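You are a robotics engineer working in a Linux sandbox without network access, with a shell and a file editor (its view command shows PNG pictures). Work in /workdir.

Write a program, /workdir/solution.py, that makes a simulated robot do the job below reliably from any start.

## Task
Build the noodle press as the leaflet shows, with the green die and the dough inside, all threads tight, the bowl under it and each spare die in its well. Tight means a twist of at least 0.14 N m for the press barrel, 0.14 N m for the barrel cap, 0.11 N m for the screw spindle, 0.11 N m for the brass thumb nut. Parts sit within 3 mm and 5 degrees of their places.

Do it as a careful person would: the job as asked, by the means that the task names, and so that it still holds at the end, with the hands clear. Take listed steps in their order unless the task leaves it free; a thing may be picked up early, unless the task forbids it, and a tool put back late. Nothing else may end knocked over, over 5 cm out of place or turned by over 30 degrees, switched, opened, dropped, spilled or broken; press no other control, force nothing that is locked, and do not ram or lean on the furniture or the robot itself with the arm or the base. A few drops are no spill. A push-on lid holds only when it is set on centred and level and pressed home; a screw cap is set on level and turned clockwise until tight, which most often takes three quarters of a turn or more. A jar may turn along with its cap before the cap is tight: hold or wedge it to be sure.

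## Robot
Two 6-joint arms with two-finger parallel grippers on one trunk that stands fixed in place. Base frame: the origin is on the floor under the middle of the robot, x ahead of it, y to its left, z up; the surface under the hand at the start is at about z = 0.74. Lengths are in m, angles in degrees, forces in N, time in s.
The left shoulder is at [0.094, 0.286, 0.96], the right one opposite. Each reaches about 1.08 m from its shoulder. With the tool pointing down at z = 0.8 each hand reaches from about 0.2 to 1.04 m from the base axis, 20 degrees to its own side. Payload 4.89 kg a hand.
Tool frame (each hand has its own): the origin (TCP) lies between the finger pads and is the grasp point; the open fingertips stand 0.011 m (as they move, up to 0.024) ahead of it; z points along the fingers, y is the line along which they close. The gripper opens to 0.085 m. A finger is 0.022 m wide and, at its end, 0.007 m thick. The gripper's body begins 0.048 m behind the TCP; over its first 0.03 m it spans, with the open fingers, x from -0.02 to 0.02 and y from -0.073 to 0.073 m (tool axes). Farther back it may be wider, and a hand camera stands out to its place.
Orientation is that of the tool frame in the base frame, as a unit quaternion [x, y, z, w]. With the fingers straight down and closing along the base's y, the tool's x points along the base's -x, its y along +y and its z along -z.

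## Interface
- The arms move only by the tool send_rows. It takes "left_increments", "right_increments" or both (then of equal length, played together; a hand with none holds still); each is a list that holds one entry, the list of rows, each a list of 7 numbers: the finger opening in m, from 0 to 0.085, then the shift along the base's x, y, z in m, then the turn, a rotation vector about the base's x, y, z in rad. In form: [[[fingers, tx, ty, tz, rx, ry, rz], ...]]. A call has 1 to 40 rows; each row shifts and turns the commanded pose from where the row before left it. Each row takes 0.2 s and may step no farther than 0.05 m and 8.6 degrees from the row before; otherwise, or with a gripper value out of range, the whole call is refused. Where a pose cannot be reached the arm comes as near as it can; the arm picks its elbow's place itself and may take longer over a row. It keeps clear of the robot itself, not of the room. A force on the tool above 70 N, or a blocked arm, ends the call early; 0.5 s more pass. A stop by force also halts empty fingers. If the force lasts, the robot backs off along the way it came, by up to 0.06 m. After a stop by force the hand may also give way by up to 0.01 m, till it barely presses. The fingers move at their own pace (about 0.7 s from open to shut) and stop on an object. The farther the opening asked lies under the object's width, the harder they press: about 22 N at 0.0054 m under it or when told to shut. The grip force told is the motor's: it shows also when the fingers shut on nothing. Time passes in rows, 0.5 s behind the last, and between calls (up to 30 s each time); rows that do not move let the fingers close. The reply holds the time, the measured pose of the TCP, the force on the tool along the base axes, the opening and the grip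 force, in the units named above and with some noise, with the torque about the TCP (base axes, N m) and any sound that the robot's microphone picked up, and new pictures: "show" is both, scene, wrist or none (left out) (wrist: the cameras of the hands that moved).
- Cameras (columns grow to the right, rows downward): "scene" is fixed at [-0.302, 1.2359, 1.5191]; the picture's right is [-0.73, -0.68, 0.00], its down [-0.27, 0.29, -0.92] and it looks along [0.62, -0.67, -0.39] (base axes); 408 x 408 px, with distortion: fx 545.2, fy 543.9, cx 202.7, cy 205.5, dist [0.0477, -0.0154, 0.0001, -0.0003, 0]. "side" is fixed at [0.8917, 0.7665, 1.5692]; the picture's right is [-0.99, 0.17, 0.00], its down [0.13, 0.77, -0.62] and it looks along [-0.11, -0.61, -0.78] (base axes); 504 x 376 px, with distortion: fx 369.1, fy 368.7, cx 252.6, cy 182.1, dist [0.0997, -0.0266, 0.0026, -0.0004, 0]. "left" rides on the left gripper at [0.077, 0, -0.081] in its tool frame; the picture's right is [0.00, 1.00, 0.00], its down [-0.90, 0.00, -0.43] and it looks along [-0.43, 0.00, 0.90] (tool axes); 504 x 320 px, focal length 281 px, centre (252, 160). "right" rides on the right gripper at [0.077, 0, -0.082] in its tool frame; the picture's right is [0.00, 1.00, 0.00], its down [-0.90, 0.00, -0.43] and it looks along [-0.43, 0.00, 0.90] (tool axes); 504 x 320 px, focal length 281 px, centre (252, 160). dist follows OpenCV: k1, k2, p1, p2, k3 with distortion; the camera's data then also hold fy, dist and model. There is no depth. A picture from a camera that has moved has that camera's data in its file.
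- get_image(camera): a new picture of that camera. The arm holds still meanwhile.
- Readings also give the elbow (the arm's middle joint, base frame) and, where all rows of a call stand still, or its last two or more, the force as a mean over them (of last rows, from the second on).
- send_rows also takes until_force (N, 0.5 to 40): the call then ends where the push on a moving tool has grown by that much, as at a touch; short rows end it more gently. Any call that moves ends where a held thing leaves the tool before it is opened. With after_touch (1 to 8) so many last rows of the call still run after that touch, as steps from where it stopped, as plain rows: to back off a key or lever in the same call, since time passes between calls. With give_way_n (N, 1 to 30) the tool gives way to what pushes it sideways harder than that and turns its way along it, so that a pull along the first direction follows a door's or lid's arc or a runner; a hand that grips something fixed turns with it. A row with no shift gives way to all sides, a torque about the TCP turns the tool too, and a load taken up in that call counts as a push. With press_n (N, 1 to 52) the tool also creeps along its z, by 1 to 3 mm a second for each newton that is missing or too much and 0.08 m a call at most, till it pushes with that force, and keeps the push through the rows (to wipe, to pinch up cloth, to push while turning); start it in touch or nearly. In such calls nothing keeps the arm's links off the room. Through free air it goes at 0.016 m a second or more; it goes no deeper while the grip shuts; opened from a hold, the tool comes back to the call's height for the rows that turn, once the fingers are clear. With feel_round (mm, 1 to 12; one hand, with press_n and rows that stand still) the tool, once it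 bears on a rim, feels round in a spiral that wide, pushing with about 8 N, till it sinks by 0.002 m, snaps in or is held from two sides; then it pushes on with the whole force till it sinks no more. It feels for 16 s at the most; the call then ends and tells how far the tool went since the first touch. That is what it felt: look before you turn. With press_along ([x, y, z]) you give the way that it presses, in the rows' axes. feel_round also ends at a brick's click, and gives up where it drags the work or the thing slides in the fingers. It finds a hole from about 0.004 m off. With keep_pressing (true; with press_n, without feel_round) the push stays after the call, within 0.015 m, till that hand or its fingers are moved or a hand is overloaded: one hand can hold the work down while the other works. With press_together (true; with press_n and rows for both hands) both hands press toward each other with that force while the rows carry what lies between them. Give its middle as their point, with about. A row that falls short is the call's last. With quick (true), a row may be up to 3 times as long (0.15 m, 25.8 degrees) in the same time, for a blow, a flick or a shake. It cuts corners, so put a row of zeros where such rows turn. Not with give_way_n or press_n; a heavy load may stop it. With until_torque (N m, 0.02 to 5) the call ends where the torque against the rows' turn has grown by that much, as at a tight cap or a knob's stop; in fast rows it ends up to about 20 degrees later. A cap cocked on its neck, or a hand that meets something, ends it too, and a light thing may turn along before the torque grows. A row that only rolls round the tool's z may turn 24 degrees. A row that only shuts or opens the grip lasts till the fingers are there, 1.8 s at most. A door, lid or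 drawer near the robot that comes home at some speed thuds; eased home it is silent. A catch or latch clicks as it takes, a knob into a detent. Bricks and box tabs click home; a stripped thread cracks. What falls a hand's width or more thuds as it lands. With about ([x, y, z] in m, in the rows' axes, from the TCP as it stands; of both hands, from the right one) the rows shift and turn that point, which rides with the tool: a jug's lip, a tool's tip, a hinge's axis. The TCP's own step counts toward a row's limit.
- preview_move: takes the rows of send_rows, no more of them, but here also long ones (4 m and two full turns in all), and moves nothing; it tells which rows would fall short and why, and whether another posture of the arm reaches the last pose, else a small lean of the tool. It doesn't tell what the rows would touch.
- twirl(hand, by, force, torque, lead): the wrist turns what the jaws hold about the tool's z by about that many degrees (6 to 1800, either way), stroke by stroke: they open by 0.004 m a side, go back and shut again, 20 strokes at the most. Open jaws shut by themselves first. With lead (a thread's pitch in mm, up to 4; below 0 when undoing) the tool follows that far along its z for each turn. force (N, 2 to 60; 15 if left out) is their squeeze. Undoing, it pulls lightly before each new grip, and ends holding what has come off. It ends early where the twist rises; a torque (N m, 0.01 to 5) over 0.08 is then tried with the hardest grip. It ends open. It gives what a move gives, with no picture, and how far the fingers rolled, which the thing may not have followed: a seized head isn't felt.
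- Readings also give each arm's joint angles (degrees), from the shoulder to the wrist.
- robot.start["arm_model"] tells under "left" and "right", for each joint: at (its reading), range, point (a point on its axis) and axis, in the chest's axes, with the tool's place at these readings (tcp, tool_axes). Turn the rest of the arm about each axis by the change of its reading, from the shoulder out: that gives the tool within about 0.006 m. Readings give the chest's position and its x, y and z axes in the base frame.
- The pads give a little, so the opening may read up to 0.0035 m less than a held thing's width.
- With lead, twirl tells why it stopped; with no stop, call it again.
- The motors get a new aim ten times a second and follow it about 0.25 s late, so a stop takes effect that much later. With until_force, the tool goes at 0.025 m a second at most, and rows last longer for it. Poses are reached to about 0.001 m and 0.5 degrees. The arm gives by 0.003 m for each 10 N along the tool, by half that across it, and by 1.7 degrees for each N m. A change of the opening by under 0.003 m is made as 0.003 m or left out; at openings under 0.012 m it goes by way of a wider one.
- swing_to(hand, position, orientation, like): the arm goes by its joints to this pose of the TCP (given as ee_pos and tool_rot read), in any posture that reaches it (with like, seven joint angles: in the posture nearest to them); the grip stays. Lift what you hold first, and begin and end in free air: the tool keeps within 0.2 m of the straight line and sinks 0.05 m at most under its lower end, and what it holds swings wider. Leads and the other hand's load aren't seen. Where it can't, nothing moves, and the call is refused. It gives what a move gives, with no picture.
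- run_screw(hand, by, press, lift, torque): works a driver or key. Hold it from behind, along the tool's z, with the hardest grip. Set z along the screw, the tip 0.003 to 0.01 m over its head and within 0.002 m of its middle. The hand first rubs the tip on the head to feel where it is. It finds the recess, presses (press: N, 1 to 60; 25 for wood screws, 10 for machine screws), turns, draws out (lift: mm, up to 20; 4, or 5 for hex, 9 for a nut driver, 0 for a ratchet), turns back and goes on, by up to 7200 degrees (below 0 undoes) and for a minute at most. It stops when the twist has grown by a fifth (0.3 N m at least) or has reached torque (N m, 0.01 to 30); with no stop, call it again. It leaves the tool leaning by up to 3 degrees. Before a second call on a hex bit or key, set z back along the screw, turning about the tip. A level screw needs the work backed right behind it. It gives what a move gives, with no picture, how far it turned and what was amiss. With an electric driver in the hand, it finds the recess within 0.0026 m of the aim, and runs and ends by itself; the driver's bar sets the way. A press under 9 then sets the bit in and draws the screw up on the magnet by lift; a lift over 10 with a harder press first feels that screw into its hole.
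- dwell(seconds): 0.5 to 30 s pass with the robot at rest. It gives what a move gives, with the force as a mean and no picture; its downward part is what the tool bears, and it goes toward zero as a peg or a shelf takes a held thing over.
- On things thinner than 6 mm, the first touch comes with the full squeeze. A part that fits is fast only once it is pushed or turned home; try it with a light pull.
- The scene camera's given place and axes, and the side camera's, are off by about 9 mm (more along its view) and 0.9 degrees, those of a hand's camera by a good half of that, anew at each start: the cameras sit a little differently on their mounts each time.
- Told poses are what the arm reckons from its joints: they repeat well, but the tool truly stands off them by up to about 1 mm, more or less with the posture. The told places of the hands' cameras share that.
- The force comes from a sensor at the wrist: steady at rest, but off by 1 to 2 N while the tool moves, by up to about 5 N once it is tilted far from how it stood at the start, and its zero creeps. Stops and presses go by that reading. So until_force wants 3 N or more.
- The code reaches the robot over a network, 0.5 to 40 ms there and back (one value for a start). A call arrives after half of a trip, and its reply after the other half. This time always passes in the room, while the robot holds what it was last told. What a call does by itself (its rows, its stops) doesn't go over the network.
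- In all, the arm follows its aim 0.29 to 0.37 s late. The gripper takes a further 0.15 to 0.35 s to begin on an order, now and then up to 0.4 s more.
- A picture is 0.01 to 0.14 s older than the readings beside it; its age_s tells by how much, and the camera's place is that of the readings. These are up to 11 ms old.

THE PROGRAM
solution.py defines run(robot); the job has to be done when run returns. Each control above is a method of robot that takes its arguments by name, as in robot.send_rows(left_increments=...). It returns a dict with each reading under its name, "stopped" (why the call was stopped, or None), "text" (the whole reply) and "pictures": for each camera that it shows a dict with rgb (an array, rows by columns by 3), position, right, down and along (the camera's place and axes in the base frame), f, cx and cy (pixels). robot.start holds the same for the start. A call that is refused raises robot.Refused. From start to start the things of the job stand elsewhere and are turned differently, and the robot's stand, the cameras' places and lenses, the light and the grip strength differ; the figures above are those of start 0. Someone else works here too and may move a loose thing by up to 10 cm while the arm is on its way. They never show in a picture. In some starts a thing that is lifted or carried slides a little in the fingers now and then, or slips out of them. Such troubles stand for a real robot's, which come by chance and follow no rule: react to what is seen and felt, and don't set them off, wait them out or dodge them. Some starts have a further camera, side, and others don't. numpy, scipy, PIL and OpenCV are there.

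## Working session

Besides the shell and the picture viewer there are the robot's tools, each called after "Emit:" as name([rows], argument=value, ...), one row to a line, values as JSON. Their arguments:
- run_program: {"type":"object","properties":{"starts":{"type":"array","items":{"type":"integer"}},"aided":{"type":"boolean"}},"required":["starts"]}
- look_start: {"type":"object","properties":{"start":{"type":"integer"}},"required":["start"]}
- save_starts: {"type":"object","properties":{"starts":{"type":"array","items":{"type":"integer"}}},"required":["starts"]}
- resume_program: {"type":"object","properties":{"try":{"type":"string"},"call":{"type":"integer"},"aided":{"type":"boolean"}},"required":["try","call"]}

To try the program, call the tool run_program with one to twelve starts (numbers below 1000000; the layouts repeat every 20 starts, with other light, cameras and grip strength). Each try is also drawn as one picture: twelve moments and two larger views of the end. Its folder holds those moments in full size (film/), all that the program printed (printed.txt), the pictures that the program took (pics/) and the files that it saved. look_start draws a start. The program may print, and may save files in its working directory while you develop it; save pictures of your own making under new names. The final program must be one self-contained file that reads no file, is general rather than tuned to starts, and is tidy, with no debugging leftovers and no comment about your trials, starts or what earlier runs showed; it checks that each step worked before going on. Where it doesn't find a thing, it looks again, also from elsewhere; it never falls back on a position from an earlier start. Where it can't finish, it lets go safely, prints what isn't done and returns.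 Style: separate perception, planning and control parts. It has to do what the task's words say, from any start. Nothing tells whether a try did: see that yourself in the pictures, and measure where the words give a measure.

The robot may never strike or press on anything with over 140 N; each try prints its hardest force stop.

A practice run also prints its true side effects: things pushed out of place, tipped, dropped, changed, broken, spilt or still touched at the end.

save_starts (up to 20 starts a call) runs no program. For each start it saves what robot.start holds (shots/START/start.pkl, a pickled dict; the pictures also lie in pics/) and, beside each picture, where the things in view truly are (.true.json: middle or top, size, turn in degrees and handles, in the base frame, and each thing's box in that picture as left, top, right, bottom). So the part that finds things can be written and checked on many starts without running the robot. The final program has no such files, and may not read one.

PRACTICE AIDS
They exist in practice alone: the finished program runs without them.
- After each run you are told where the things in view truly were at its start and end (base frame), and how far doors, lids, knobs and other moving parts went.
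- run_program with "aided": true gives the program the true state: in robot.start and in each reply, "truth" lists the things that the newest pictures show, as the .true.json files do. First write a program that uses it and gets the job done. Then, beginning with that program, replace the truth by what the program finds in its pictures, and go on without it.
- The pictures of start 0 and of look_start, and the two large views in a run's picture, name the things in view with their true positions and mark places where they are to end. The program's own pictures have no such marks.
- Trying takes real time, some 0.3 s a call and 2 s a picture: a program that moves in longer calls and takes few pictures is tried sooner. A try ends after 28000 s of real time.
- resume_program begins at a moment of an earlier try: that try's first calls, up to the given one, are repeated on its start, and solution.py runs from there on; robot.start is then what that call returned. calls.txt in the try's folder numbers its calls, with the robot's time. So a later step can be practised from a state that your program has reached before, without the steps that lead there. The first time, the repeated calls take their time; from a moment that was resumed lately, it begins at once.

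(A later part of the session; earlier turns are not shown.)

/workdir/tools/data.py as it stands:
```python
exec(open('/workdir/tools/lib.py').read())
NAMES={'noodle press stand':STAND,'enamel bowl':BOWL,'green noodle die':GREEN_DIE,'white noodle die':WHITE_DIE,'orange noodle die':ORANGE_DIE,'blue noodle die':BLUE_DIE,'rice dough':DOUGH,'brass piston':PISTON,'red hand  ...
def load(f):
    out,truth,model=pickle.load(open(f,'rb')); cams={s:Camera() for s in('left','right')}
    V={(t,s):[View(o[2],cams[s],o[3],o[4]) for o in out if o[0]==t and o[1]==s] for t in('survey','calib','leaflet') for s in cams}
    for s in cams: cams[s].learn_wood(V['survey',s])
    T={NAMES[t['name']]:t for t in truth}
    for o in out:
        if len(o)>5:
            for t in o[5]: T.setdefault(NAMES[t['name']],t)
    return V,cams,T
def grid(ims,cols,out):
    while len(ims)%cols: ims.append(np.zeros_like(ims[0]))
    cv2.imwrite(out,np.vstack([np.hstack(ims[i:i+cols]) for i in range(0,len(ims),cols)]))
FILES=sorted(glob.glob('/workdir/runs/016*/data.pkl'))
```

```bash
cd /workdir && cat src/70_arm.py src/75_lookout.py
```

```text
# ----------------------------------------------------------------------------
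# Control: one arm and its hand
# ----------------------------------------------------------------------------
class Mishap(Exception):
    """A move or a check went wrong. The job looks again and tries anew."""


class Collision(Mishap):
    """An arm met something where the way should have been clear."""


class Arm:
    """Sends rows to one arm and keeps its commanded pose, which every row builds on."""
    ROWS_PER_CALL = 40
    ROW_DECIMALS = 4        # the robot rounds a row's numbers to this

    def __init__(self, robot, space):
        self.robot, self.space, self.side = robot, space, space.side
        self.camera = Camera()
        self.load, self.grip = None, None
        self.read(robot.start)
        self.aim, self.jaws = self.pose.copy(), min(self.opening, FULLY_OPEN)
        self.free_wrench = self.wrench

    def read(self, reply):
        self.pose = pose(reply[self.side + '_ee_pos'], Rotation.from_quat(reply[self.side + '_tool_rot']).as_matrix())
        self.wrench = np.r_[reply[self.side + '_ft_force'], reply[self.side + '_torque']]
        self.opening, self.squeeze = reply[self.side + '_opening'], reply[self.side + '_finger_force']
        return reply.get('stopped')

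    @property
    def felt(self):
        """The force and the torque on the tool, counted from when it last stood in free air."""
        return self.wrench - self.free_wrench

    def call(self, control, **arguments):
        try:
            return getattr(self.robot, control)(**arguments)
        except self.robot.Refused as refusal:
            raise Mishap(f'the robot refused: {refusal}') from refusal

    def picture(self):
        picture = self.call('get_image', camera=self.side)['pictures'][self.side]
        return View(picture, self.camera, self.pose, self.opening)

    def rows_to(self, poses):
        """The rows that lead through the poses, each with the commanded pose that it ends in."""
        aim = self.aim
        for target in poses:
            shift, rotation = target[:3, 3] - aim[:3, 3], rotation_between(aim, target)
            count = int(max(np.linalg.norm(shift) / 0.049, np.linalg.norm(rotation) / np.radians(8.5))) + 1
            step = np.round(np.r_[shift, rotation] / count, self.ROW_DECIMALS)
            for _ in range(count):
                aim = pose(aim[:3, 3] + step[:3], twist(step)[:3, :3] @ aim[:3, :3])
                yield [float(self.jaws), *step.tolist()], aim

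    def send(self, poses, **options):
        """Runs through the poses. Returns why the robot stopped early, or None."""
        plan = list(self.rows_to(poses))
        for first in range(0, len(plan), self.ROWS_PER_CALL):
            rows, aims = zip(*plan[first:first + self.ROWS_PER_CALL])
            stopped = self.read(self.call('send_rows', **{self.side + '_increments': [list(rows)]}, **options))
            self.aim = self.pose.copy() if stopped or 'press_n' in options else aims[-1]
            if stopped:
                return stopped
        return None

    def carry(self, poses, **options):
        """Like send, but minds the load. A soft one may lose touch for a moment and still be held."""
        for _ in range(4):
            stopped = self.send(poses, **options)
            alarm = bool(stopped) and 'left the tool' in stopped
            if self.load and (alarm or not self.load.thing.squash) and not self.holds(self.load, self.grip):
                raise Mishap(f'the {self.load.thing.name} left the fingers')
            if not alarm:
                return stopped
            poses = poses[int(np.argmin([np.linalg.norm((tool - self.pose) * [1, 1, 1, 5]) for tool in poses])):]
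        raise Mishap(f'the {self.side} hand keeps losing touch')

    def holds(self, load, grip):
        """Whether the fingers are on the load. Of a soft one only a picture tells that."""
        if load.thing.squash:
            return load.imprint.slide(self.picture()) is not None
        return abs(self.opening - grip.width) < 2.4 * MM and self.squeeze > 3

    def follow(self, poses, within=2 * MM):
        """Runs through free air and comes to rest at the last pose. What is missing then is made up for."""
        goal = poses[-1]
        for _ in range(3):
            stopped = self.carry([*poses, goal])
            self.aim, self.free_wrench, poses = self.pose.copy(), self.wrench, [goal]
            if stopped or np.linalg.norm(self.wrench[:3]) > 12:
                raise Collision(f'the {self.side} arm met something')
            if separation(self.pose, goal) < within:
                return
        if separation(self.pose, goal) > 4 * MM:
            raise Mishap(f'the {self.side} arm fell short')

    def glide(self, goal, stride=0.015, within=2 * MM):
        self.follow(self.space.line(self.aim, goal, stride), within)

    def route_to(self, goal):
        return self.space.route(self.aim, goal, self.grip.width if self.load else max(self.opening, self.jaws), self.load)

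    def can_stand_at(self, tool):
        """Whether the hand has ample room at this pose, and a way to get there."""
        return self.space.room([tool], self.opening, load=self.load) > 0.022 and self.route_to(tool) is not None

    def travel(self, goal):
        """Goes to the goal by a way that is clear of all known things. A load goes the last bit by feel."""
        route = self.route_to(goal)
        if route is None:
            raise Mishap(f'the {self.side} arm has no clear way')
        if self.load and len(route) > 2:
            self.follow(route[:-2], within=0.01)
            if self.probe(route[-2:], 8.0):
                raise Collision(f'the {self.load.thing.name} met something on its way')
            route = []
        self.follow(route or [goal])

    def probe(self, poses, force):
        """Runs slowly through the poses until the tool touches something. Returns whether it did."""
        return self.carry(poses, until_force=force) is not None

    def feel_toward(self, goal, force=3.0, stride=1.5 * MM):
        return self.probe(self.space.line(self.aim, goal, stride), force)

    def lifts(self, height, force=7.0):
        """Pulls gently upward. Returns whether the tool came up; if it is held back, it lets up again."""
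        start = self.pose
        held_back = self.feel_toward(raised(self.aim, height), force, height / 4)
        if not held_back and self.pose[2, 3] - start[2, 3] > height / 3:
            return True
        self.carry([start])
        return False

    def feel_round(self, force, millimetres):
        """Presses down and circles on a rim until the load sinks in."""
        self.carry([self.aim] * 3, press_n=force, feel_round=millimetres, press_along=[0, 0, -1])

    def press(self, force, degrees=0.0):
        """Presses down while turning, and gives way to the side as the last reading asks."""
        sideways = np.clip(self.felt[:3] * [0.12, 0.12, 0], -0.6, 0.6) * MM
        goal = shifted(turned_about(self.aim, self.aim[:3, 3], turn('z', degrees)), sideways)
        self.carry([goal] * 4, press_n=force)

    def set_jaws(self, opening):
        self.jaws = min(opening, FULLY_OPEN)
        if self.send([self.aim] * 5):
            self.send([self.aim] * 5)

    def shut_on(self, thing, width):
        """Grips firmly or, a soft thing, by a last small step that keeps the fingers from striking it."""
        for opening in (width - thing.squash + 3.3 * MM, width - thing.squash) if thing.squash else (0.0,):
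            self.set_jaws(opening)

    def release(self, opening):
        self.load, self.grip = None, None
        self.set_jaws(opening)

    def twirl(self, degrees, pitch, **options):
        """Turns what is between the fingers. Returns how far they rolled and why they stopped."""
        reply = self.call('twirl', hand=self.side, by=int(degrees), force=20, lead=float(np.sign(degrees) * pitch),
                          **options)
        stopped = self.read(reply)
        self.aim, self.jaws = self.pose.copy(), min(self.opening, FULLY_OPEN)
        return abs(reply['fingers rolled']), stopped or ''


class Arms:
    """Both arms. One of them is out over the table at a time; the other waits at its side."""

    def __init__(self, robot, scene):
        chest = np.array(robot.start['chest position'])
        self.both = [Arm(robot, Workspace(side, Kinematics(robot.start['arm_model'][side], chest), scene))
                     for side in ('left', 'right')]
        self.scene, self.out = scene, self.both[1]

    def park(self, arm):
        arm.travel(pose([0.35, 0.55 * arm.space.sign, self.scene.table + 0.3], tool_axes(0)))

    def use(self, space):
        """Hands over to the arm of that workspace."""
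        if self.out.space is not space:
            self.park(self.out)
        self.out = next(arm for arm in self.both if arm.space is space)
        return self.out

    def in_turn(self):
        """Both arms, the one that is out first."""
        return sorted(self.both, key=lambda arm: arm is not self.out)


# ----------------------------------------------------------------------------
# Control: moving the cameras and keeping the scene up to date
# ----------------------------------------------------------------------------
class Lookout:
    FOUND = 0.40            # the score from which a search has found a thing
    CONFIRMED = 0.50        # the support from which a thing is where it was expected
    SEEN_HOME = 0.42        # the same for a part in its place, which the press half hides
    SURVEY = [(0.42, 0.12, None), (0.42, 0.44, None), (0.68, 0.44, None), (0.68, 0.13, None),
              (0.90, 0.12, 160), (0.90, 0.42, 160)]
    SURVEY_VARIATIONS = [(0.0, 0.41), (0.05, 0.41), (-0.03, 0.35), (0.09, 0.35), (0.02, 0.30)]     # offset, height
    ROUND_THE_STAND = [(135, -20, -0.05, 0.05), (135, 0, 0, 0), (45, 0, 0, 0), (0, 20, -0.08, 0.02),
                       (-45, 0, 0, 0), (-90, 0, -0.07, 0.06), (-135, 0, 0, 0)]

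    def __init__(self, arms, scene):
        self.arms, self.scene = arms, scene
        self.variations = itertools.cycle(self.SURVEY_VARIATIONS)

    def views_from(self, arm, choices):
        """One picture from each list of tool poses, taken at the first pose that the arm can get to."""
        self.arms.use(arm.space)
        views = []
        for tools in choices:
            tool = next(filter(arm.can_stand_at, tools), None)
            if tool is not None:
                arm.travel(tool)
                views.append(self.picture(arm))
        return views

    def picture(self, arm):
        if arm.load:
            self.scene.put(arm.load.thing, arm.pose @ arm.load.in_hand)
        return arm.picture()

    def survey(self):
        """Pictures of the whole table from above, each arm taking its own half, from other places each time."""
        (offset, height), views = next(self.variations), []
        for arm in self.arms.in_turn():
            choices, space = [], arm.space
            for x, y, back in self.SURVEY:
                eye = np.array([x - offset, (y - offset) * space.sign, self.scene.table + height])
                axes = (tool_axes(space.kinematics.outward(eye - [0.1, 0, 0]) + back * space.sign, -22) if back
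                        else tool_axes(0, -15))
                choices.append([pose(eye + rise * UP - axes @ CAMERA_AT, axes)
                                for rise in np.arange(0, 0.48 - height, 0.03)])
            views += self.views_from(arm, choices)
        return views

    def begin(self):
        """Finds the stand and the leaflet, calibrates both cameras on the stand, then finds the loose things."""
        scene, views = self.scene, []
        for arm in self.arms.both:
            arm.set_jaws(FULLY_OPEN)
        self.arms.use(self.arms.both[0].space)
        for _ in range(3):
            views += self.survey()
            for arm in self.arms.both:
                arm.camera.learn_wood([view for view in views if view.camera is arm.camera])
            scene.top = table_top(views, scene.table)
            if self.spot(views, STAND):
                break
        else:
            raise Mishap('the stand is nowhere to be seen')
        leaflet, score = find_leaflet(views, scene)
        if score > 0.8:
            scene.put(LEAFLET, leaflet)
        for arm in self.arms.in_turn():
            self.calibrate(arm)
        if LEAFLET in scene.places:
            scene.put(LEAFLET, locate(views, LEAFLET, leaflet, scene, Leeway(0.012, 2.0)).place)
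        for thing in LOOSE_THINGS:
            if not self.spot(views, thing, ('lying' if thing in LIE_AT_FIRST else 'upright',)):
                scene.lost[thing] = []

    def calibrate(self, arm):
        kinematics = arm.space.kinematics
        for _ in range(4):
            over = self.scene.on_stand((-20, 0), 160)[:3, 3]
            spoke = (over - kinematics.base) * [1, 1, 0]
            over -= unit(spoke) * max(0.0, np.linalg.norm(spoke) - 0.85)
            views = self.views_from(arm, [[pose(over + out * unit(spoke) + rise * UP,
                                                tool_axes(kinematics.outward(over) + yaw * arm.space.sign, lean))]
                                          for yaw, lean, out, rise in self.ROUND_THE_STAND])
            place, supports = calibrate(arm.camera, views, self.scene)
            if len(supports) >= 4 and min(supports) > 0.55:
                self.scene.put(STAND, place)
                arm.camera.calibrated = True
                return
            arm.camera.mount = np.eye(4)
            self.scene.lose(STAND)
            self.find(STAND)
        raise Mishap(f'the {arm.side} camera could not be calibrated')

    def spot(self, views, thing, postures=None, ground=None):
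        """Searches the pictures for a thing and enters it in the scene. Returns whether it was found."""
        if thing is LEAFLET:
            place, score = find_leaflet(views, self.scene)
            score -= 0.4
        else:
            place, score = search(views, thing, self.scene, postures or thing.postures, ground)
        if score < self.FOUND:
            return False
        on_table = raised(place, self.scene.table - place[2, 3])
        self.scene.put(thing, on_table if thing is STAND else place)
        if thing is SPINDLE and not is_tilted(place):
            self.scene.put(HOLDER, locate(views, HOLDER, on_table, self.scene, Leeway(1 * MM, 45)).place)
        return True

    def face(self, point, distance, slant, yaw):
        """Brings a camera to look at a point. Returns its arm, or None where neither can."""
        for arm in self.arms.in_turn():
            tool = next(filter(arm.can_stand_at, arm.space.vantages(point, distance, slant, yaw)), None)
            if tool is not None:
                self.arms.use(arm.space).travel(tool)
                return arm
        return None

    def views_of(self, point, distance, slant, yaws):
        point = np.array([*point[:2], self.scene.table])
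        return [self.picture(arm) for yaw in yaws if (arm := self.face(point, distance, slant, yaw))]

    def find(self, thing):
        """Looks for a lost thing: on the press if it was there, where else it has been, and then everywhere."""
        scene, points, views = self.scene, self.scene.lost[thing], []
        step = next((step for step in STEPS if step.thing not in scene.mounted), STEPS[-1])
        due = step.thing is thing
        was_there = due and any(level_distance(pose(point), step.place(scene)) < 0.02 for point in points)
        if was_there and self.finds_on_press(step):
            return True
        for yaw, point in itertools.product((0, 120), points):
            views += self.views_of(point, 0.36, 0, [yaw])
            if views and self.spot(views, thing):
                break
        for _ in range(2):
            if thing in scene.lost:
                views += self.survey()
                for other in list(scene.lost):
                    self.spot(views, other)
            if thing in scene.lost and thing.width:
                self.spot(views, thing, ground=STAND)
        if thing in scene.lost:
            return due and self.finds_on_press(step)
        if thing.flips and (close := self.views_of(thing.middle(scene.places[thing]), 0.17, 30, (0, 120))):
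            self.spot(close, thing, ground=scene.ground_of(thing))
        return True

    def finds_on_press(self, step):
        """Looks whether a lost part is in its place or just short of it."""
        points = self.scene.lost[step.thing]
        self.scene.put(step.thing, step.place(self.scene))
        if self.sees_home(step) or step.thing not in self.scene.lost:
            return True
        self.scene.lost[step.thing] = points
        return False

    def find_lost(self, *needed):
        """Finds all that has gone astray. A thing that is not needed is given up after one search."""
        for thing in set(needed) - set(self.scene.places):
            self.scene.lost.setdefault(thing, [])
        while self.scene.lost:
            thing = STAND if STAND in self.scene.lost else next(iter(self.scene.lost))
            if not self.find(thing):
                if thing is STAND or thing in needed:
                    self.scene.lose(STAND)      # it may have moved, with the thing on it
                    raise Mishap(f'the {thing.name} is nowhere to be seen')
                del self.scene.lost[thing]

    def look(self, arm, target=None, doubtful=None):
        """Takes a picture, measures the target in it, and notes which of the things in view have gone."""
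        scene, view = self.scene, self.picture(arm)
        for thing, place in list(scene.places.items()):
            if thing in (*scene.mounted, *scene.lost, doubtful, arm.load and arm.load.thing):
                continue
            if thing is target or self.in_plain_view(view, thing, place):
                sighting = locate([view], thing, place, scene, resting_leeway(thing, place, 6 * MM))
                if sighting.support < (self.CONFIRMED if thing is target else 0.8 * self.CONFIRMED):
                    scene.lose(thing)
                elif thing is target:
                    scene.put(thing, sighting.place)
        return view

    def in_plain_view(self, view, thing, place):
        ray = thing.middle(place) - view.eye
        return (np.linalg.norm(ray) < 0.4 and angle_between(ray, -UP) < 55
                and Outline(view, thing, place, self.scene).seen > (0.45 if thing is STAND else 0.7))

    def sees_home(self, step):
        """Measures from up to three sides whether a part is in its place. If not, notes where it is instead."""
        scene, thing = self.scene, step.thing
        best = Sighting(None, 0.0, 0.0)
        for yaw in (None, 0, 120, -120):
            arm = self.arms.out if yaw is None else self.face(thing.middle(step.place(scene)), 0.19, 20, yaw)
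            view = arm and self.look(arm, STAND, thing)
            if STAND in scene.lost:
                self.find_lost()
            elif view:
                home = step.place(scene)
                sighting = locate([view], thing, home, scene, step.leeway)
                if colour_fill(view, thing, sighting.place, scene) < 0.15:      # an empty well has a die's edges
                    continue
                if sighting.support > self.SEEN_HOME and sighting.seen > 0.2 and step.accepts(home, sighting.place):
                    scene.put(thing, pose(home[:3, 3], sighting.place[:3, :3]))
                    return True
                best = max(best, sighting, key=lambda s: s.support * min(s.seen, 0.4))
        if best.support > self.CONFIRMED:
            scene.put(thing, best.place)
        else:
            scene.lose(thing)
        return False
```

```bash
cd /workdir && cat src/80_fitter.py src/85_fitting.py src/90_job.py
```

```text
# ----------------------------------------------------------------------------
# Control: taking parts, carrying them and putting them down
# ----------------------------------------------------------------------------
class Carrier:
    def __init__(self, arms, scene, planner, lookout):
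        self.arms, self.scene, self.planner, self.lookout = arms, scene, planner, lookout

    def approach(self, thing, berths):
        """Hovers over the thing until it is seen where the plan has it. Returns the leg, or None if there is none."""
        for _ in range(5):
            self.lookout.find_lost(thing, *[HOLDER] * (thing is SPINDLE))
            leg, expected = self.planner.next_leg(thing, berths), self.scene.places[thing]
            if leg is None:
                return None
            arm = self.arms.use(leg.pick.space)
            arm.jaws = leg.pick.grip.ajar
            arm.travel(arm.space.hover(leg.pick.tool(expected), arm.jaws))
            self.lookout.look(arm, thing)
            if not self.scene.lost and level_distance(expected, self.scene.places[thing]) < 3.5 * MM:
                return leg
        raise Mishap(f'the {thing.name} is not where it seems to be')

    def reach_for(self, thing, leg):
        """Brings the open fingers from their hover to the thing. Returns the tool's pose for the grip."""
        arm, tool = self.arms.out, leg.pick.tool(self.scene.places[thing])
        arm.glide(backed(tool, min(0.03, np.linalg.norm(arm.aim[:3, 3] - tool[:3, 3]))), within=1 * MM)
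        if arm.feel_toward(tool, force=5.0, stride=4 * MM):
            raise Mishap(f'the fingers met something on their way to the {thing.name}')
        return tool

    def take(self, thing, leg, pitch=0.0):
        """Grips the thing and lifts it a little. Given a pitch, it first undoes the thread on which the thing sits."""
        arm, grip, place, tool = self.arms.out, leg.pick.grip, self.scene.places[thing], self.reach_for(thing, leg)
        in_hand = shifted(inverse(grip.tool), (inverse(arm.pose) @ tool)[:3, 3] * [1, 0, 1])
        for _ in range(3 if pitch else 0):
            if 'off' in arm.twirl(-1080, pitch)[1]:
                break
        arm.shut_on(thing, grip.width)
        load = Load(thing, in_hand, place, Imprint(self.lookout.picture(arm), thing, arm.pose @ in_hand))
        if not thing.squash and not arm.holds(load, grip):
            arm.set_jaws(grip.ajar)
            raise Mishap(f'the fingers missed the {thing.name}')
        arm.load, arm.grip = load, grip
        if not arm.lifts(0.02):
            self.let_go(place)
            raise Mishap(f'the {thing.name} is stuck')

    def check_hold(self, view, berth):
        """Compares the load with its imprint. One that has slid is fit only for being put down."""
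        load = self.arms.out.load
        slide = load.imprint.slide(view)
        if slide is None and load.thing.squash:
            raise Mishap(f'the {load.thing.name} left the fingers')
        if not load.slid and (slide is None or slide >= (6 if load.thing.squash else 3)):
            load.slid = True
            if berth.support:
                raise Mishap(f'the {load.thing.name} slid in the fingers')

    def hover_over(self, berth):
        """Brings the load, by sight, to where the berth's way begins. Returns the tool's poses along that way."""
        arm = self.arms.out
        for _ in range(6):
            self.lookout.find_lost(berth.support or STAND)
            load, way = self.arms.use(arm.space).load, berth.poses(self.scene)
            stance = self.planner.stance(arm.space, load.thing, arm.grip, way, load.in_hand, arm.aim)
            if stance is None or not self.planner.admits(berth, load.thing):
                raise Mishap(f'the {load.thing.name} cannot be brought in as it is held')
            goal = stance.tool(way[0], load.in_hand)
            if separation(goal, arm.aim) < 0.01:
                arm.glide(goal)
            else:
                arm.travel(goal)
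            self.check_hold(self.lookout.look(arm, berth.support), berth)
            if not self.scene.lost:
                tools = [stance.tool(place, load.in_hand) for place in berth.poses(self.scene)]
                if separation(tools[0], goal) < 2.5 * MM:
                    arm.glide(tools[0], within=0.8 * MM)
                    return tools
        raise Mishap(f'the {arm.load.thing.name} could not be lined up')

    def let_go(self, place):
        """Opens the fingers, enters the part at this place and draws back."""
        arm = self.arms.out
        self.scene.put(arm.load.thing, place)
        arm.release(arm.grip.ajar)
        self.draw_back()

    def draw_back(self):
        arm = self.arms.out
        arm.glide(arm.space.hover(arm.aim, arm.jaws))

    def put_down(self, berth):
        """Puts the load on the table or into the holder."""
        arm = self.arms.out
        arm.load.refusals += 1
        load, tool = arm.load, self.hover_over(berth)[-1]
        lowest = tool[2, 3] - (0.01 if load.slid else 0.0 if load.thing.squash else 3 * MM)
        arm.feel_toward(raised(tool, lowest - tool[2, 3]))
        if berth.support and arm.pose[2, 3] > tool[2, 3] + 0.015:
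            arm.feel_round(5, 4)
            arm.feel_toward(raised(arm.aim, lowest - arm.aim[2, 3]))
        if arm.pose[2, 3] > tool[2, 3] + (0.015 if load.slid else 5 * MM):
            raise Mishap(f'the {load.thing.name} met something before it was down')
        self.let_go(shifted(berth.poses(self.scene)[-1], (arm.pose - tool)[:3, 3] * [1, 1, 0]))

    def make_room(self, thing, berths):
        """Takes away the part that most crowds the thing or its way in."""
        other, stops = self.planner.clearing(thing, berths) or (None, None)
        leg = stops and self.approach(other, stops)
        if not leg:
            raise Mishap(f'there is no way to bring the {thing.name} to its place')
        self.take(other, leg)
        self.put_down(leg.berth)

    def draw_stand_near(self):
        """Slides the stand by its bridge toward the robot, if the top of the press would be out of reach."""
        berth = self.planner.nearer_stand()
        leg = berth and self.approach(STAND, [berth])
        if leg and leg.berth is berth:
            arm, tool = self.arms.out, self.reach_for(STAND, leg)
            arm.set_jaws(0.0)
            arm.feel_toward(leg.pick.tool(berth.way[-1]), force=20.0, stride=2 * MM)
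            arm.set_jaws(leg.pick.grip.ajar)
            self.scene.put(STAND, shifted(self.scene.places[STAND], (arm.pose - tool)[:3, 3] * [1, 1, 0]))
            self.draw_back()
            self.lookout.look(arm, STAND)

    def fetch(self, step):
        """Carries a part, by as many legs as it needs, to over its place. Returns the tool's poses on the way in."""
        for _ in range(6):
            leg = self.approach(step.thing, step.berths)
            if leg is None:
                self.make_room(step.thing, step.berths)
                continue
            self.take(step.thing, leg, step.pitch * step.is_near_home(self.scene))
            if leg.berth in step.berths:
                return self.hover_over(leg.berth)
            self.put_down(leg.berth)
        raise Mishap(f'the {step.thing.name} does not get to its place')

    def free_hands(self):
        """Puts down what a hand still holds. What is stuck where it is stays there."""
        for arm in self.arms.in_turn():
            if arm.load and arm.space.room([arm.aim], arm.opening, load=arm.load) < 8 * MM and not arm.lifts(0.02):
                self.lay_down()
            if arm.load:
                self.lookout.find_lost()
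                self.arms.use(arm.space)
                stop = self.planner.stop_for(arm.space, arm.load, arm.grip, arm.pose[:3, 3])
                if stop is None:
                    raise Mishap(f'there is no place to put the {arm.load.thing.name} down')
                self.put_down(stop)

    def recover(self, mishap):
        """Notes a part that has left the fingers, draws an empty hand out, and doubts the stand after a collision."""
        for arm in self.arms.both:
            if arm.load and not arm.holds(arm.load, arm.grip):
                self.scene.put(arm.load.thing, arm.pose @ arm.load.in_hand)
                self.scene.lose(arm.load.thing, arm.load.origin[:3, 3])
                arm.release(arm.grip.ajar)
        if isinstance(mishap, Collision) and STAND in self.scene.places:
            self.scene.lose(STAND)
        arm = self.arms.out
        if not arm.load and (isinstance(mishap, Collision) or arm.space.room([arm.aim], arm.opening) < 8 * MM):
            arm.feel_toward(arm.space.hover(arm.aim, arm.jaws), force=7.0, stride=5 * MM)

    def lay_down(self):
        """Lowers what a hand still holds until it rests on whatever is under it, and lets go."""
        for arm in self.arms.in_turn():
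            if arm.load:
                self.arms.out = arm
                lowest = apply(arm.pose, arm.load.surface())[:, 2].min()
                arm.feel_toward(raised(arm.aim, self.scene.table - lowest), stride=4 * MM)
                self.let_go(arm.pose @ arm.load.in_hand)


# ----------------------------------------------------------------------------
# Control: the ways in which a part goes home
# ----------------------------------------------------------------------------
class Fitter(Carrier):
    TORQUE = 0.26           # with room to spare over the twist that counts as tight

    def __init__(self, arms, scene, planner, lookout):
        super().__init__(arms, scene, planner, lookout)
        self.tight = set()

    def foot(self):
        """The height of the load's foot over the table, in millimetres."""
        arm = self.arms.out
        return ((arm.pose @ arm.load.in_hand)[2, 3] - self.scene.table) / MM

    def lower_to(self, height, force=3.0):
        """Lowers the load until its foot is at that height or touches. Returns whether it touched."""
        arm = self.arms.out
        return arm.feel_toward(raised(arm.aim, (height - self.foot()) * MM), force)

    def set(self, step):
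        """Sets a die into its recess."""
        self.fetch(step)
        if self.lower_to(step.home - 4) and self.foot() > step.home + 1.6:
            self.arms.out.feel_round(6, 4)
        if abs(self.foot() - step.home) > 2.6:
            raise Mishap(f'the {step.thing.name} does not go in')
        self.let_go(step.place(self.scene))

    def feed(self, step):
        """Lowers a part into the barrel as far as the fingers allow, sees that it is in, and lets it go."""
        self.fetch(step)
        arm, aimed_at = self.arms.out, step.place(self.scene)
        if self.lower_to(step.touch) and not step.thing.squash:
            arm.feel_round(5, 3)
            self.lower_to(step.touch)
        self.lookout.look(arm, STAND)
        if (self.foot() > step.touch + 7 or STAND in self.scene.lost
                or level_distance(aimed_at, step.place(self.scene)) > 4 * MM):
            raise Mishap(f'the {step.thing.name} does not go in')
        self.let_go(step.place(self.scene))

    def key(self, step):
        """Lowers the wheel on to the square and turns it clockwise. It sinks as the corners come into line."""
        self.fetch(step)
        arm = self.arms.out
        self.lower_to(step.home - 3)
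        if self.foot() > step.touch + 8:
            arm.feel_round(4, 3)
            self.lower_to(step.home - 3)
        for force in (4, 7, 7):
            arm.press(force)
        heights = [self.foot()]
        for _ in range(KEY_TURN // 5):
            sunk, stalled = max(step.touch, *heights) - self.foot(), self.foot() > min(heights[-2:]) - 0.2
            if sunk > 2.6 or (sunk > 1.2 and stalled) or abs(arm.felt[5]) > 0.12:
                if self.push_home(step):
                    wheel = arm.pose @ arm.load.in_hand
                    return self.let_go(pose(step.place(self.scene)[:3, 3], turn('z', bearing(wheel[:3, 0]))))
                if abs(arm.felt[5]) > 0.12:
                    break
            heights.append(self.foot())
            arm.press(4, -5)
        raise Mishap('the wheel does not go on to its square')

    def push_home(self, step):
        """Pushes firmly and yields to the twist that the corners give. Returns whether the load is down."""
        arm = self.arms.out
        for force in (6, 9, 12, 12, 12, 12):
            if self.foot() > step.home + 2.5:
                arm.press(force, 2.5 * np.sign(arm.felt[5]) * (abs(arm.felt[5]) > 0.03))
        return self.foot() <= step.home + 2.5

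    def screw(self, step):
        """Sets a part on its thread and turns it until it is tight."""
        self.tight.discard(step.thing)
        self.fetch(step)
        arm = self.arms.out
        self.lower_to(step.touch - 4)
        if self.foot() > step.touch + 2.2:
            arm.feel_round(5, 3)
        turned, needed, stopped = self.start_thread(step), (step.touch - step.home) / step.pitch * 360, ''
        arm.load, arm.grip = None, None
        self.scene.put(step.thing, step.place(self.scene))
        while not stopped and turned < needed + 700:
            rolled, stopped = arm.twirl(np.clip(needed + 300 - turned, 360, 1800), step.pitch, torque=self.TORQUE)
            turned += max(rolled, 60)
        if 'twist' in stopped and turned > 0.7 * needed:
            self.tight.add(step.thing)
        self.draw_back()

    def start_thread(self, step):
        """Presses the load down and turns it until it holds against a light pull. Returns how far it was turned."""
        arm = self.arms.out
        for turned in range(30, START_TURN + 1, 30) if abs(self.foot() - step.touch) < 3.5 else ():
            arm.press(4)
            arm.press(4, -30)
            if not arm.lifts(5 * MM, force=9.0):
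                arm.press(3)
                return turned
            self.lower_to(step.touch - 4)
        raise Mishap(f'the {step.thing.name} does not take its thread')

    def slide(self, step):
        """Brings the bowl in under the bridge, sets it down and pushes it against the pins."""
        if not step.is_near_home(self.scene):
            _, before, under, down = self.fetch(step)
            arm = self.arms.out
            if arm.feel_toward(before, 4.0, 4 * MM):
                raise Mishap('the bowl met something before the stand')
            if arm.feel_toward(under, 4.0, 4 * MM):
                arm.glide(before)
                raise Mishap('the bowl met something under the bridge')
            arm.feel_toward(raised(down, -3 * MM))
            self.let_go(pose([*(arm.pose @ arm.load.in_hand)[:2, 3], step.place(self.scene)[2, 3]]))
        push = self.planner.bowl_push([arm.space for arm in self.arms.in_turn()])
        if push is None:
            raise Mishap('there is no room to push the bowl home')
        arm, tools = self.arms.use(push[0]), push[1]
        arm.jaws = PUSH_OPENING
        arm.travel(raised(tools[0], 0.03))
        if arm.feel_toward(tools[0], 5.0, 4 * MM):
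            raise Mishap('the fingers met something behind the bowl')
        arm.probe(tools, 6.0)
        self.scene.put(BOWL, step.place(self.scene))
        reached = int(np.argmin([separation(tool, arm.aim) for tool in tools]))
        arm.follow(tools[max(reached - 6, 0):reached][::-1] or tools[:1])
        self.draw_back()


# ----------------------------------------------------------------------------
# The job: every step is done, checked, and tried anew if it went wrong
# ----------------------------------------------------------------------------
class Job:
    TABLE = 0.74
    ATTEMPTS = 12

    def __init__(self, robot):
        self.scene = Scene(self.TABLE)
        self.arms = Arms(robot, self.scene)
        self.lookout = Lookout(self.arms, self.scene)
        planner = Planner(self.scene, [arm.space for arm in self.arms.both])
        self.fitter = Fitter(self.arms, self.scene, planner, self.lookout)

    def build(self):
        """Follows the leaflet, then checks once more the parts that nothing holds in their places."""
        self.insist(self.lookout.begin)
        for step in STEPS:
            self.insist(self.do, step)
        for step in STEPS:
            if step.thing in (*SPARE_DIES, BOWL):
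                self.scene.mounted.remove(step.thing)
                self.insist(self.do, step)

    def insist(self, action, *arguments):
        for _ in range(self.ATTEMPTS):
            try:
                self.fitter.free_hands()
                return action(*arguments)
            except Mishap as mishap:
                print(f'Trouble: {mishap}')
                with contextlib.suppress(Mishap):
                    self.fitter.recover(mishap)
        raise Mishap('the trouble persists')

    def do(self, step):
        """Fits a part, unless it is in its place already."""
        self.lookout.find_lost(step.thing)
        if not (step.is_near_home(self.scene) and self.is_done(step)):
            self.fitter.draw_stand_near()
            getattr(self.fitter, step.fitting)(step)
            if not self.is_done(step):
                raise Mishap(f'the {step.thing.name} is not fast in its place')
        self.scene.mounted.append(step.thing)

    def is_done(self, step):
        return self.lookout.sees_home(step) and (not step.pitch or step.thing in self.fitter.tight)

    def finish(self):
        """Leaves both hands empty and clear of the press."""
        for action in (self.fitter.free_hands, self.fitter.lay_down, lambda: self.arms.park(self.arms.out)):
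            with contextlib.suppress(Mishap):
                action()


def run(robot):
    job = Job(robot)
    try:
        job.build()
    except Exception as error:
        print(f'Giving up: {error}')
    job.finish()
    undone = [step.thing.name for step in STEPS if step.thing not in job.scene.mounted]
    print('Not done: ' + ', '.join(undone) if undone else 'The noodle press is built.')
```

```bash
cd /workdir && cat dev/e16.py dev/trace.py dev/restore.py && ls runs | tail -20 && cat tools/ed.py tools/rec.py
```

```text
# dev: least grip force that holds the dough (aided)
def experiment(robot):
    job=Job(robot); sc,fi=job.scene,job.fitter
    def enter(t):
        th=NAMES[t['name']]; c=np.array(t['centre']); R=turn('z',t['yaw'])@turn('y',t['tilt'])
        if th is LEAFLET: sc.places[th]=pose([*c[:2],.74],turn('z',t['yaw']))@pose([0,-.0965,0])
        else: sc.places[th]=pose(c-R[:,2]*th.height/2,R)
    for t in robot.start['truth']: enter(t)
    waist=int(sc.places[STAND][0,3]*1e3)%2; out=[]
    job.arms.use(job.arms.both[0].space)
    for k,ask in enumerate([33.3,33.0,33.6,33.9]*8):
        picks=list(fi.planner.picks(DOUGH,sc.places[DOUGH],grips_of(DOUGH)[1:4] if waist else grips_of(DOUGH)[:4]))
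        pick=min(picks,key=lambda p:p.cost+p.grip.cost); arm=job.arms.use(pick.space); arm.jaws=pick.grip.ajar
        if k==0:
            arm.travel(arm.space.hover(pick.tool(sc.places[DOUGH]),arm.jaws)); arm.picture(); enter(TRUTH[DOUGH])
        tool=pick.tool(sc.places[DOUGH]); arm.glide(backed(tool,.025)); arm.glide(tool,.005,1*MM)
        arm.set_jaws((ask+3.3)*MM); arm.jaws=ask*MM; st=arm.send([arm.aim]*5)
        if st: arm.send([arm.aim]*5)
        f=[arm.squeeze]
        for _ in range(4): arm.send([arm.aim]); f.append(arm.squeeze)
        op=arm.opening; base=arm.aim.copy(); top=raised(base,.012); sp=arm.space
        way=sp.line(base,top,.005)+sp.line(top,raised(base,.07),.03)+sp.line(raised(base,.07),top,.03)+sp.line(top,shifted(top,[-.0,0,.06]),.03)
        s2=arm.send(sp.line(base,top,.005)); arm.picture(); z1=TRUTH[DOUGH]['centre'][2]-.761-(arm.pose[2,3]-base[2,3]); z2=None
        if z1>-.002:
            for _ in range(2):
                s2=s2 or arm.send(sp.line(arm.aim,raised(base,.05),.03)+sp.line(raised(base,.05),top,.03))
            arm.picture(); z2=TRUTH[DOUGH]['centre'][2]-.761-(arm.pose[2,3]-base[2,3])
        if z2 is not None: arm.send(sp.line(arm.aim,raised(base,-min(z2,0)+.0005),.004))
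        arm.set_jaws(pick.grip.ajar); arm.glide(backed(arm.aim,.02)); arm.picture(); enter(TRUTH[DOUGH])
        out.append((ask,op*1e3,np.mean(f),bool(st),bool(s2),z1,z2))
        if TRUTH[DOUGH]['tilt']>10: break
    pickle.dump(out,open('dough.pkl','wb')); print('lean %.0f'%angle_between(pick.grip.tool[:3,2],-UP),len(out))
# ---- dev tracing (aided runs): logs to log.txt, pickles views ----
import pickle, time, traceback, functools
LOG=open('log.txt','w'); TRUTH={}; REC=[]; T0=time.time(); CALLS=[0]
NAMES={'noodle press stand':STAND,'enamel bowl':BOWL,'green noodle die':GREEN_DIE,'white noodle die':WHITE_DIE,'orange noodle die':ORANGE_DIE,'blue noodle die':BLUE_DIE,'rice dough':DOUGH,'brass piston':PISTON,'red hand wheel':WHEEL,'press barrel':BARREL,'barrel cap':CAP,'screw spindle':SPINDLE,'brass thumb nut':NUT,'green saucer':SAUCER,'spindle holder':HOLDER,'leaflet':LEAFLET}
np.set_printoptions(precision=1,suppress=True,linewidth=200)
def log(*a): print(f'[{CALLS[0]}]',*a,file=LOG,flush=True)
_print=print
def print(*a,**k):
    if 'file' not in k:
        log('PRINT',*a)
        if str(a[0]).startswith('   '): return
    _print(*a,**k)
def terr(thing,place):
    t=TRUTH.get(thing)
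    if t is None or thing is LEAFLET: return ''
    e=(apply(place,[0,0,thing.height/2])-t['centre'])*1e3
    return f"err{e} tilt {angle_between(place[:3,2],UP):.0f}/{t['tilt']}"
class Spy:
    def __init__(s,r): s.r=r; s.start=r.start; s.Refused=r.Refused
    def __getattr__(s,n):
        def f(**k):
            CALLS[0]+=1; r=getattr(s.r,n)(**k)
            if n=='get_image':
                TRUTH.clear(); TRUTH.update({NAMES[t['name']]:t for t in r.get('truth',[])}); log('pic',k['camera'])
            else:
                side='left' if 'left_increments' in k or k.get('hand')=='left' else 'right'
                o={a:b for a,b in k.items() if 'incre' not in a}
                extra=[l[:160] for l in r['text'].split('\n') if l and not l.startswith(('left','right','chest','clock','truth','stopped'))]
                log(n,side,o,len(k.get(side+'_increments',[[]])[0]),np.array(r[side+'_ee_pos'])*1e3-[0,0,740],'F',np.array(r[side+'_ft_force']),*(['T',r[side+'_torque'][2]] if 'press_n' in k else []),'open',round(r[side+'_opening']*1e3,1),r[side+'_finger_force'],(r['stopped'] or '')[:150],*extra)
            return r
        return f
_locate=locate; DEPTH=[0]
def locate(views,thing,guess,scene,leeway):
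    s=_locate(views,thing,guess,scene,leeway)
    if not DEPTH[0]: log(f'   locate {thing.name} sup {s.support:.2f} seen {s.seen:.2f} moved {(thing.middle(s.place)-thing.middle(guess))*1e3} {np.degrees(np.linalg.norm(rotation_between(guess,s.place))):.1f}°',terr(thing,s.place))
    return s
def quiet(f,show):
    def g(*a,**k):
        DEPTH[0]+=1
        try: r=f(*a,**k)
        finally: DEPTH[0]-=1
        log('  ',f.__name__,show(a,r)); return r
    return g
search=quiet(search,lambda a,r:f'{a[1].name} score {r[1]:.2f} '+(f'{r[0][:3,3]*1e3} {terr(a[1],r[0])}' if r[0] is not None else ''))
calibrate=quiet(calibrate,lambda a,r:f'{np.array(r[1])*100} {a[0].mount[:3,3]*1e3}')
find_leaflet=quiet(find_leaflet,lambda a,r:f'{r[1]:.2f}')
_slide=Imprint.slide
def slide(self,view):
    r=_slide(self,view); log('   imprint',r,f'L0 {self.pattern@self.sample(view,0):.2f}'); return r
Imprint.slide=slide
def traced(cls,name):
    f=getattr(cls,name)
    def g(self,*a,**k):
        log('>>',name,*[getattr(x,'name',None) or getattr(getattr(x,'thing',None),'name','') for x in a],f't={time.time()-T0:.0f}')
        return f(self,*a,**k)
    setattr(cls,name,g)
for n in('take','hover_over','put_down','let_go','recover','make_room'): traced(Carrier,n)
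traced(Job,'do'); traced(Lookout,'find'); traced(Lookout,'sees_home')
_follow=Arm.follow
def follow(self,poses,within=2*MM):
    c=CALLS[0]; _follow(self,poses,within); e=(self.pose-poses[-1])[:3,3]*1e3
    log('   miss',e,f'{np.degrees(np.linalg.norm(rotation_between(self.pose,poses[-1]))):.1f}° n{CALLS[0]-c}')
Arm.follow=follow
_picture=Arm.picture
def picture(arm):
    v=_picture(arm); sc=arm.space.scene
    REC.append(dict(call=CALLS[0],side=arm.side,told=v.told,f=v.focal,c=v.centre,tool=v.tool,opening=v.opening,mount=arm.camera.mount,wood=arm.camera.wood,places={t.name:p for t,p in sc.places.items()},mounted=[t.name for t in sc.mounted],load=arm.load and (arm.load.thing.name,arm.load.in_hand),truth={t.name:d for t,d in TRUTH.items()},top=sc.top if len(REC)==30 else None,calibrated=arm.camera.calibrated))
    return v
Arm.picture=picture
_build=Job.build
def build(self):
    try: _build(self)
    except Mishap: raise
    except Exception: log(traceback.format_exc()); _print(traceback.format_exc()[-700:]); raise
Job.build=build
_run=run
def run(robot):
    try: _run(Spy(robot))
    except Exception: log(traceback.format_exc()); _print(traceback.format_exc()[-700:])
    pickle.dump(REC,open('rec.pkl','wb')); _print('calls',CALLS[0],'s',round(time.time()-T0))

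# dev: rebuild a Job from a record of an earlier try (for resume_program)
def restored(robot,folder,call):
    st=dict(pickle.load(open('/workdir/shots/10/start.pkl','rb'))); st.update(robot.start); st['arm_model']=pickle.load(open('/workdir/shots/10/start.pkl','rb'))['arm_model']; robot.start=st
    R=[r for r in pickle.load(open(f'/workdir/runs/{folder}/rec.pkl','rb'))]; T={t.name:t for t in NAMES.values()}
    job=Job(robot); past=[r for r in R if r['call']<=call]; r=past[-1]; nxt=next((q for q in R if q['call']>call),r)
    for arm in job.arms.both:
        q=[q for q in R if q['side']==arm.side][-1]; arm.camera.mount,arm.camera.wood,arm.camera.calibrated=q['mount'],q['wood'],True
        if arm.side==r['side']: job.arms.out=arm
    job.scene.places={T[n]:p for n,p in nxt['places'].items()}; job.scene.mounted=[T[n] for n in nxt['mounted']]
    job.scene.top=next((q['top'] for q in R if q['top'] is not None),np.ones(MAP_SIZE[::-1],np.uint8)); CALLS[0]=call
    return job
def run(robot):
    try: experiment(Spy(robot))
    except Exception: log(traceback.format_exc()); _print(traceback.format_exc()[-700:])
    pickle.dump(REC,open('rec.pkl','wb')); _print('calls',CALLS[0],'s',round(time.time()-T0))
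031_start161
031_start162
031_start163
031_start164
032_start170
032_start171
032_start172
032_start173
032_start174
032_start175
033_start170
033_start171
033_start172
033_start173
033_start174
033_start175
034_start171
034_start172
034_start174
034_start175
def sub(f,a,b):
    f='/workdir/src/'+f; s=open(f).read(); assert s.count(a)==1,(f,s.count(a),a); open(f,'w').write(s.replace(a,b))
def between(f,a,b,new):
    f='/workdir/src/'+f; s=open(f).read(); i=s.index(a); j=s.index(b,i+1) if b else len(s); open(f,'w').write(s[:i]+new+s[j:])
exec(open('/workdir/tools/data.py').read())
import os
THINGS={t.name:t for t in NAMES.values()}
def records(d):
    R=pickle.load(open(d+'/rec.pkl','rb'))
    files=[f for f in sorted(glob.glob(d+'/pics/*.png'),key=lambda f:int(os.path.basename(f).split('_')[0])) if not os.path.basename(f).startswith('000')]
    for r,f in zip(R,files): r['file']=f
    return R
def view_of(r):
    cam=Camera(); cam.mount=r['mount']; cam.wood=r['wood']; cam.calibrated=True
    rgb=cv2.imread(r['file'])[...,::-1]; t=r['told']
    return View(dict(rgb=rgb,right=t[:3,0],down=t[:3,1],along=t[:3,2],position=t[:3,3],f=r['f'],cx=r['c'][0]+.5,cy=r['c'][1]+.5),cam,r['tool'],r['opening'])
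def scene_of(r):
    s=Scene(.74); s.places={THINGS[n]:p for n,p in r['places'].items()}; s.mounted=[THINGS[n] for n in r['mounted']]; return s
def draw(r,items=(),box=None,scale=2,view=None,label=''):
    v=view or view_of(r); im=cv2.resize(cv2.imread(r['file']),None,fx=scale,fy=scale,interpolation=cv2.INTER_CUBIC); s=scene_of(r)
    for thing,place,col in items:
        o=Outline(v,thing,place,s)
        for p in v.project(apply(place,o.points)): cv2.circle(im,tuple(np.round((p+.5)*scale-.5).astype(int).tolist()),1,col,-1)
    if box: im=im[box[1]*scale:box[3]*scale,box[0]*scale:box[2]*scale].copy()
    cv2.putText(im,f"{r['call']} {label}",(4,14),0,.5,(0,0,255),1)
    return im
def at(R,call): return next(r for r in R if r['call']==call)
```

```bash
cd /workdir && cat dev/e15.py && cat tools/plan.py tools/ends.py tools/layouts.py tools/brief.py
```

```text
# dev: drop parts on the board's edge and photograph them
def experiment(robot):
    job=Job(robot); sc,lo,fi=job.scene,job.lookout,job.fitter; lo.begin()
    rng=np.random.default_rng(int(abs(sc.places[STAND][0,3])*1e5)); out=[]
    order=[ORANGE_DIE,BLUE_DIE,WHITE_DIE,GREEN_DIE,CAP,PISTON,NUT,WHEEL,BARREL,SPINDLE,DOUGH]; rng.shuffle(order)
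    for thing in order:
        try:
            fi.free_hands(); leg=None
            for _ in range(30):
                side=rng.integers(3); u=rng.uniform(-1,1); o=rng.uniform(-2,0.45*thing.shape.radius*1e3)
                x,y=[(u*120,95+o),(u*120,-95-o),(135+o,u*80)][side]
                post='lying' if thing in LIE_AT_FIRST else 'upright'
                P=shifted(resting_pose(thing,post,rng.uniform(0,360)),np.array([x,y,20+rng.uniform(12,40)])*MM)
                b=Berth([P],STAND)
                if thing in sc.places and fi.planner.direct_leg(thing,sc.places[thing],[b]): break
            else: continue
            leg=fi.approach(thing,[b])
            if leg is None or leg.berth is not b: continue
            fi.take(thing,leg); fi.hover_over(b); arm=job.arms.out
            sc.put(thing,arm.pose@arm.load.in_hand); arm.release(min(arm.grip.ajar+.015,.085)); fi.draw_back(); sc.lose(thing)
            hint=sc.lost[thing][0]; n=len(REC)
            lo.views_of(hint,0.36,0,[0,120]); t=TRUTH.get(thing)
            if t is None: del sc.lost[thing]; continue
            c=np.array(t['centre']); lo.views_of(c+rng.normal(0,.004,3),0.19,30,(0,120,-120))
            out.append((thing.name,n,len(REC),t)); print('   drop',thing.name,t['tilt'],c)
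            R=turn('z',t['yaw'])@turn('y',t['tilt']); sc.put(thing,pose(c-R[:,2]*thing.height/2,R))
        except Mishap as m:
            print('   trouble',m)
            with contextlib.suppress(Mishap): fi.recover(m)
            for k in [k for k in sc.lost if k is not STAND]: del sc.lost[k]
    pickle.dump(out,open('drops.pkl','wb')); print([(o[0],o[3]['tilt'],round((o[3]['centre'][2]-.74)*1e3)) for o in out])
exec(open('/workdir/tools/layouts.py').read())
def chain(P,scene,thing,berths):
    out=[]
    for _ in range(6):
        leg=P.next_leg(thing,berths); who=thing
        if leg is None:
            c=P.clearing(thing,berths)
            leg=c and c[1] and P.next_leg(*c)
            if not leg: out.append('NOWAY'); return out
            who=c[0]; out.append(f'CLEAR {who.name}')
        t=leg.pick.tool(scene.places[who]); out.append(f'{leg.pick.space.side[0]}{angle_between(t[:3,2],-UP):.0f}')
        scene.places[who]=leg.berth.poses(scene)[-1]
        if leg.berth in berths: return out
    return out+['LONG']
if __name__=='__main__':
  for i in map(int,sys.argv[1:]):
    scene,T=layout(i); scene.top=np.zeros(MAP_SIZE[::-1],np.uint8); paint(scene.top,(np.array([[.3,-.6],[.3,.6],[1.1,.6],[1.1,-.6]])-MAP_CORNER)/MAP_CELL)
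    P=Planner(scene,[Workspace(s,KIN[s],scene) for s in KIN]); res=[]; t0=time.time()
    for step in STEPS:
        if step.thing not in scene.places: res.append('?'); continue
        b=P.nearer_stand()
        if b: res.append(f'DRAG{(b.way[-1]-scene.places[STAND])[:2,3]*1e3}'); scene.put(STAND,b.way[-1])
        r=chain(P,scene,step.thing,step.berths)
        if step.thing is BOWL:
            r.append(f"y{(inverse(step.place(scene))@scene.places[BOWL])[1,3]*1e3:.0f}"); p=P.bowl_push(P.spaces); r.append('push' if p else 'NOPUSH')
        res.append(step.thing.name[:3]+':'+','.join(r)); scene.places[step.thing]=step.place(scene); scene.mounted.append(step.thing)
    print(i,' '.join(res),f'{time.time()-t0:.0f}s',flush=True)
# usage: ends.py run-number : prints, per try, the program's messages
import sys,glob,re
for d in sorted(glob.glob(f'/workdir/runs/{sys.argv[1]}_*')):
    L=[l for l in open(d+'/log.txt') if 'PRINT' in l or 'INJECT' in l or 'Traceback' in l]
    print(d[-8:],' | '.join(re.sub(r'PRINT |Trouble: |the ','',l.strip())[:60] for l in L))
exec(open('/workdir/tools/data.py').read())
def layout(i):
    T={}
    for f in glob.glob(f'/workdir/shots/{i}/pics/*.true.json'):
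        d=json.load(open(f)); d=d if isinstance(d,list) else d.get('things',d)
        for t in d: T.setdefault(NAMES[t['name']],t)
    scene=Scene(.74)
    for th,t in T.items():
        c=np.array(t['centre'])
        if th is LEAFLET: P=pose([*c[:2],.74],turn('z',t['yaw']))@pose([0,-.0965,0])
        elif th in(BARREL,SPINDLE):
            R=turn('z',t['yaw'])@turn('y',t['tilt']); P=pose(c-R[:,2]*th.height/2,R)
        else: P=pose([*c[:2],.74],turn('z',t['yaw']))
        scene.places[th]=P
    return scene,T
MODEL=pickle.load(open('/workdir/shots/10/start.pkl','rb'))['arm_model']
KIN={k:Kinematics(MODEL[k],np.array([0,0,.96])) for k in('left','right')}
if __name__=='__main__' and len(sys.argv)>1 and sys.argv[1]=='show':
    for i in range(20):
        sc,T=layout(i); c=sc.on_stand(COLLAR_AT,0)[:3,3]; f=sc.on_stand((-35,-108),0)[:3,3]
        print(i,len(T),'stand',sc.places[STAND][:2,3],round(T[STAND]['yaw']),'collar',[round(float(np.linalg.norm((c-k.base)[:2])),3) for k in KIN.values()],'front',[round(float(np.linalg.norm((f-k.base)[:2])),3) for k in KIN.values()],'missing',[t.name for t in NAMES.values() if t not in T])
    print({k:v for k,v in T[BARREL].items()})
import sys,re
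# usage: brief.py log [from_call] [to_call]
f=sys.argv[1]; a=int(sys.argv[2]) if len(sys.argv)>2 else 0; b=int(sys.argv[3]) if len(sys.argv)>3 else 9999
cur=''
for l in open(f):
    m=re.match(r'\[(\d+)\]',l)
    n=int(m.group(1)) if m else a
    if '>> do ' in l: cur=l.split('>> do ')[1].split(' t=')[0]
    if not a<=n<=b: continue
    l=l.rstrip().replace('send_rows ','').replace('the force on the tool changed by as much as was asked','TOUCH').replace('until_force','uf').replace('(right hand)','').replace('(left hand)','')
    l=re.sub(r'; the commanded pose.*','',l); l=re.sub(r'\s+',' ',l)
    if 'locate' in l and cur not in l and 'stand' not in l and 'holder' not in l: continue
    if ' pic ' in l or ' miss ' in l: continue
    print(l[:190])
```

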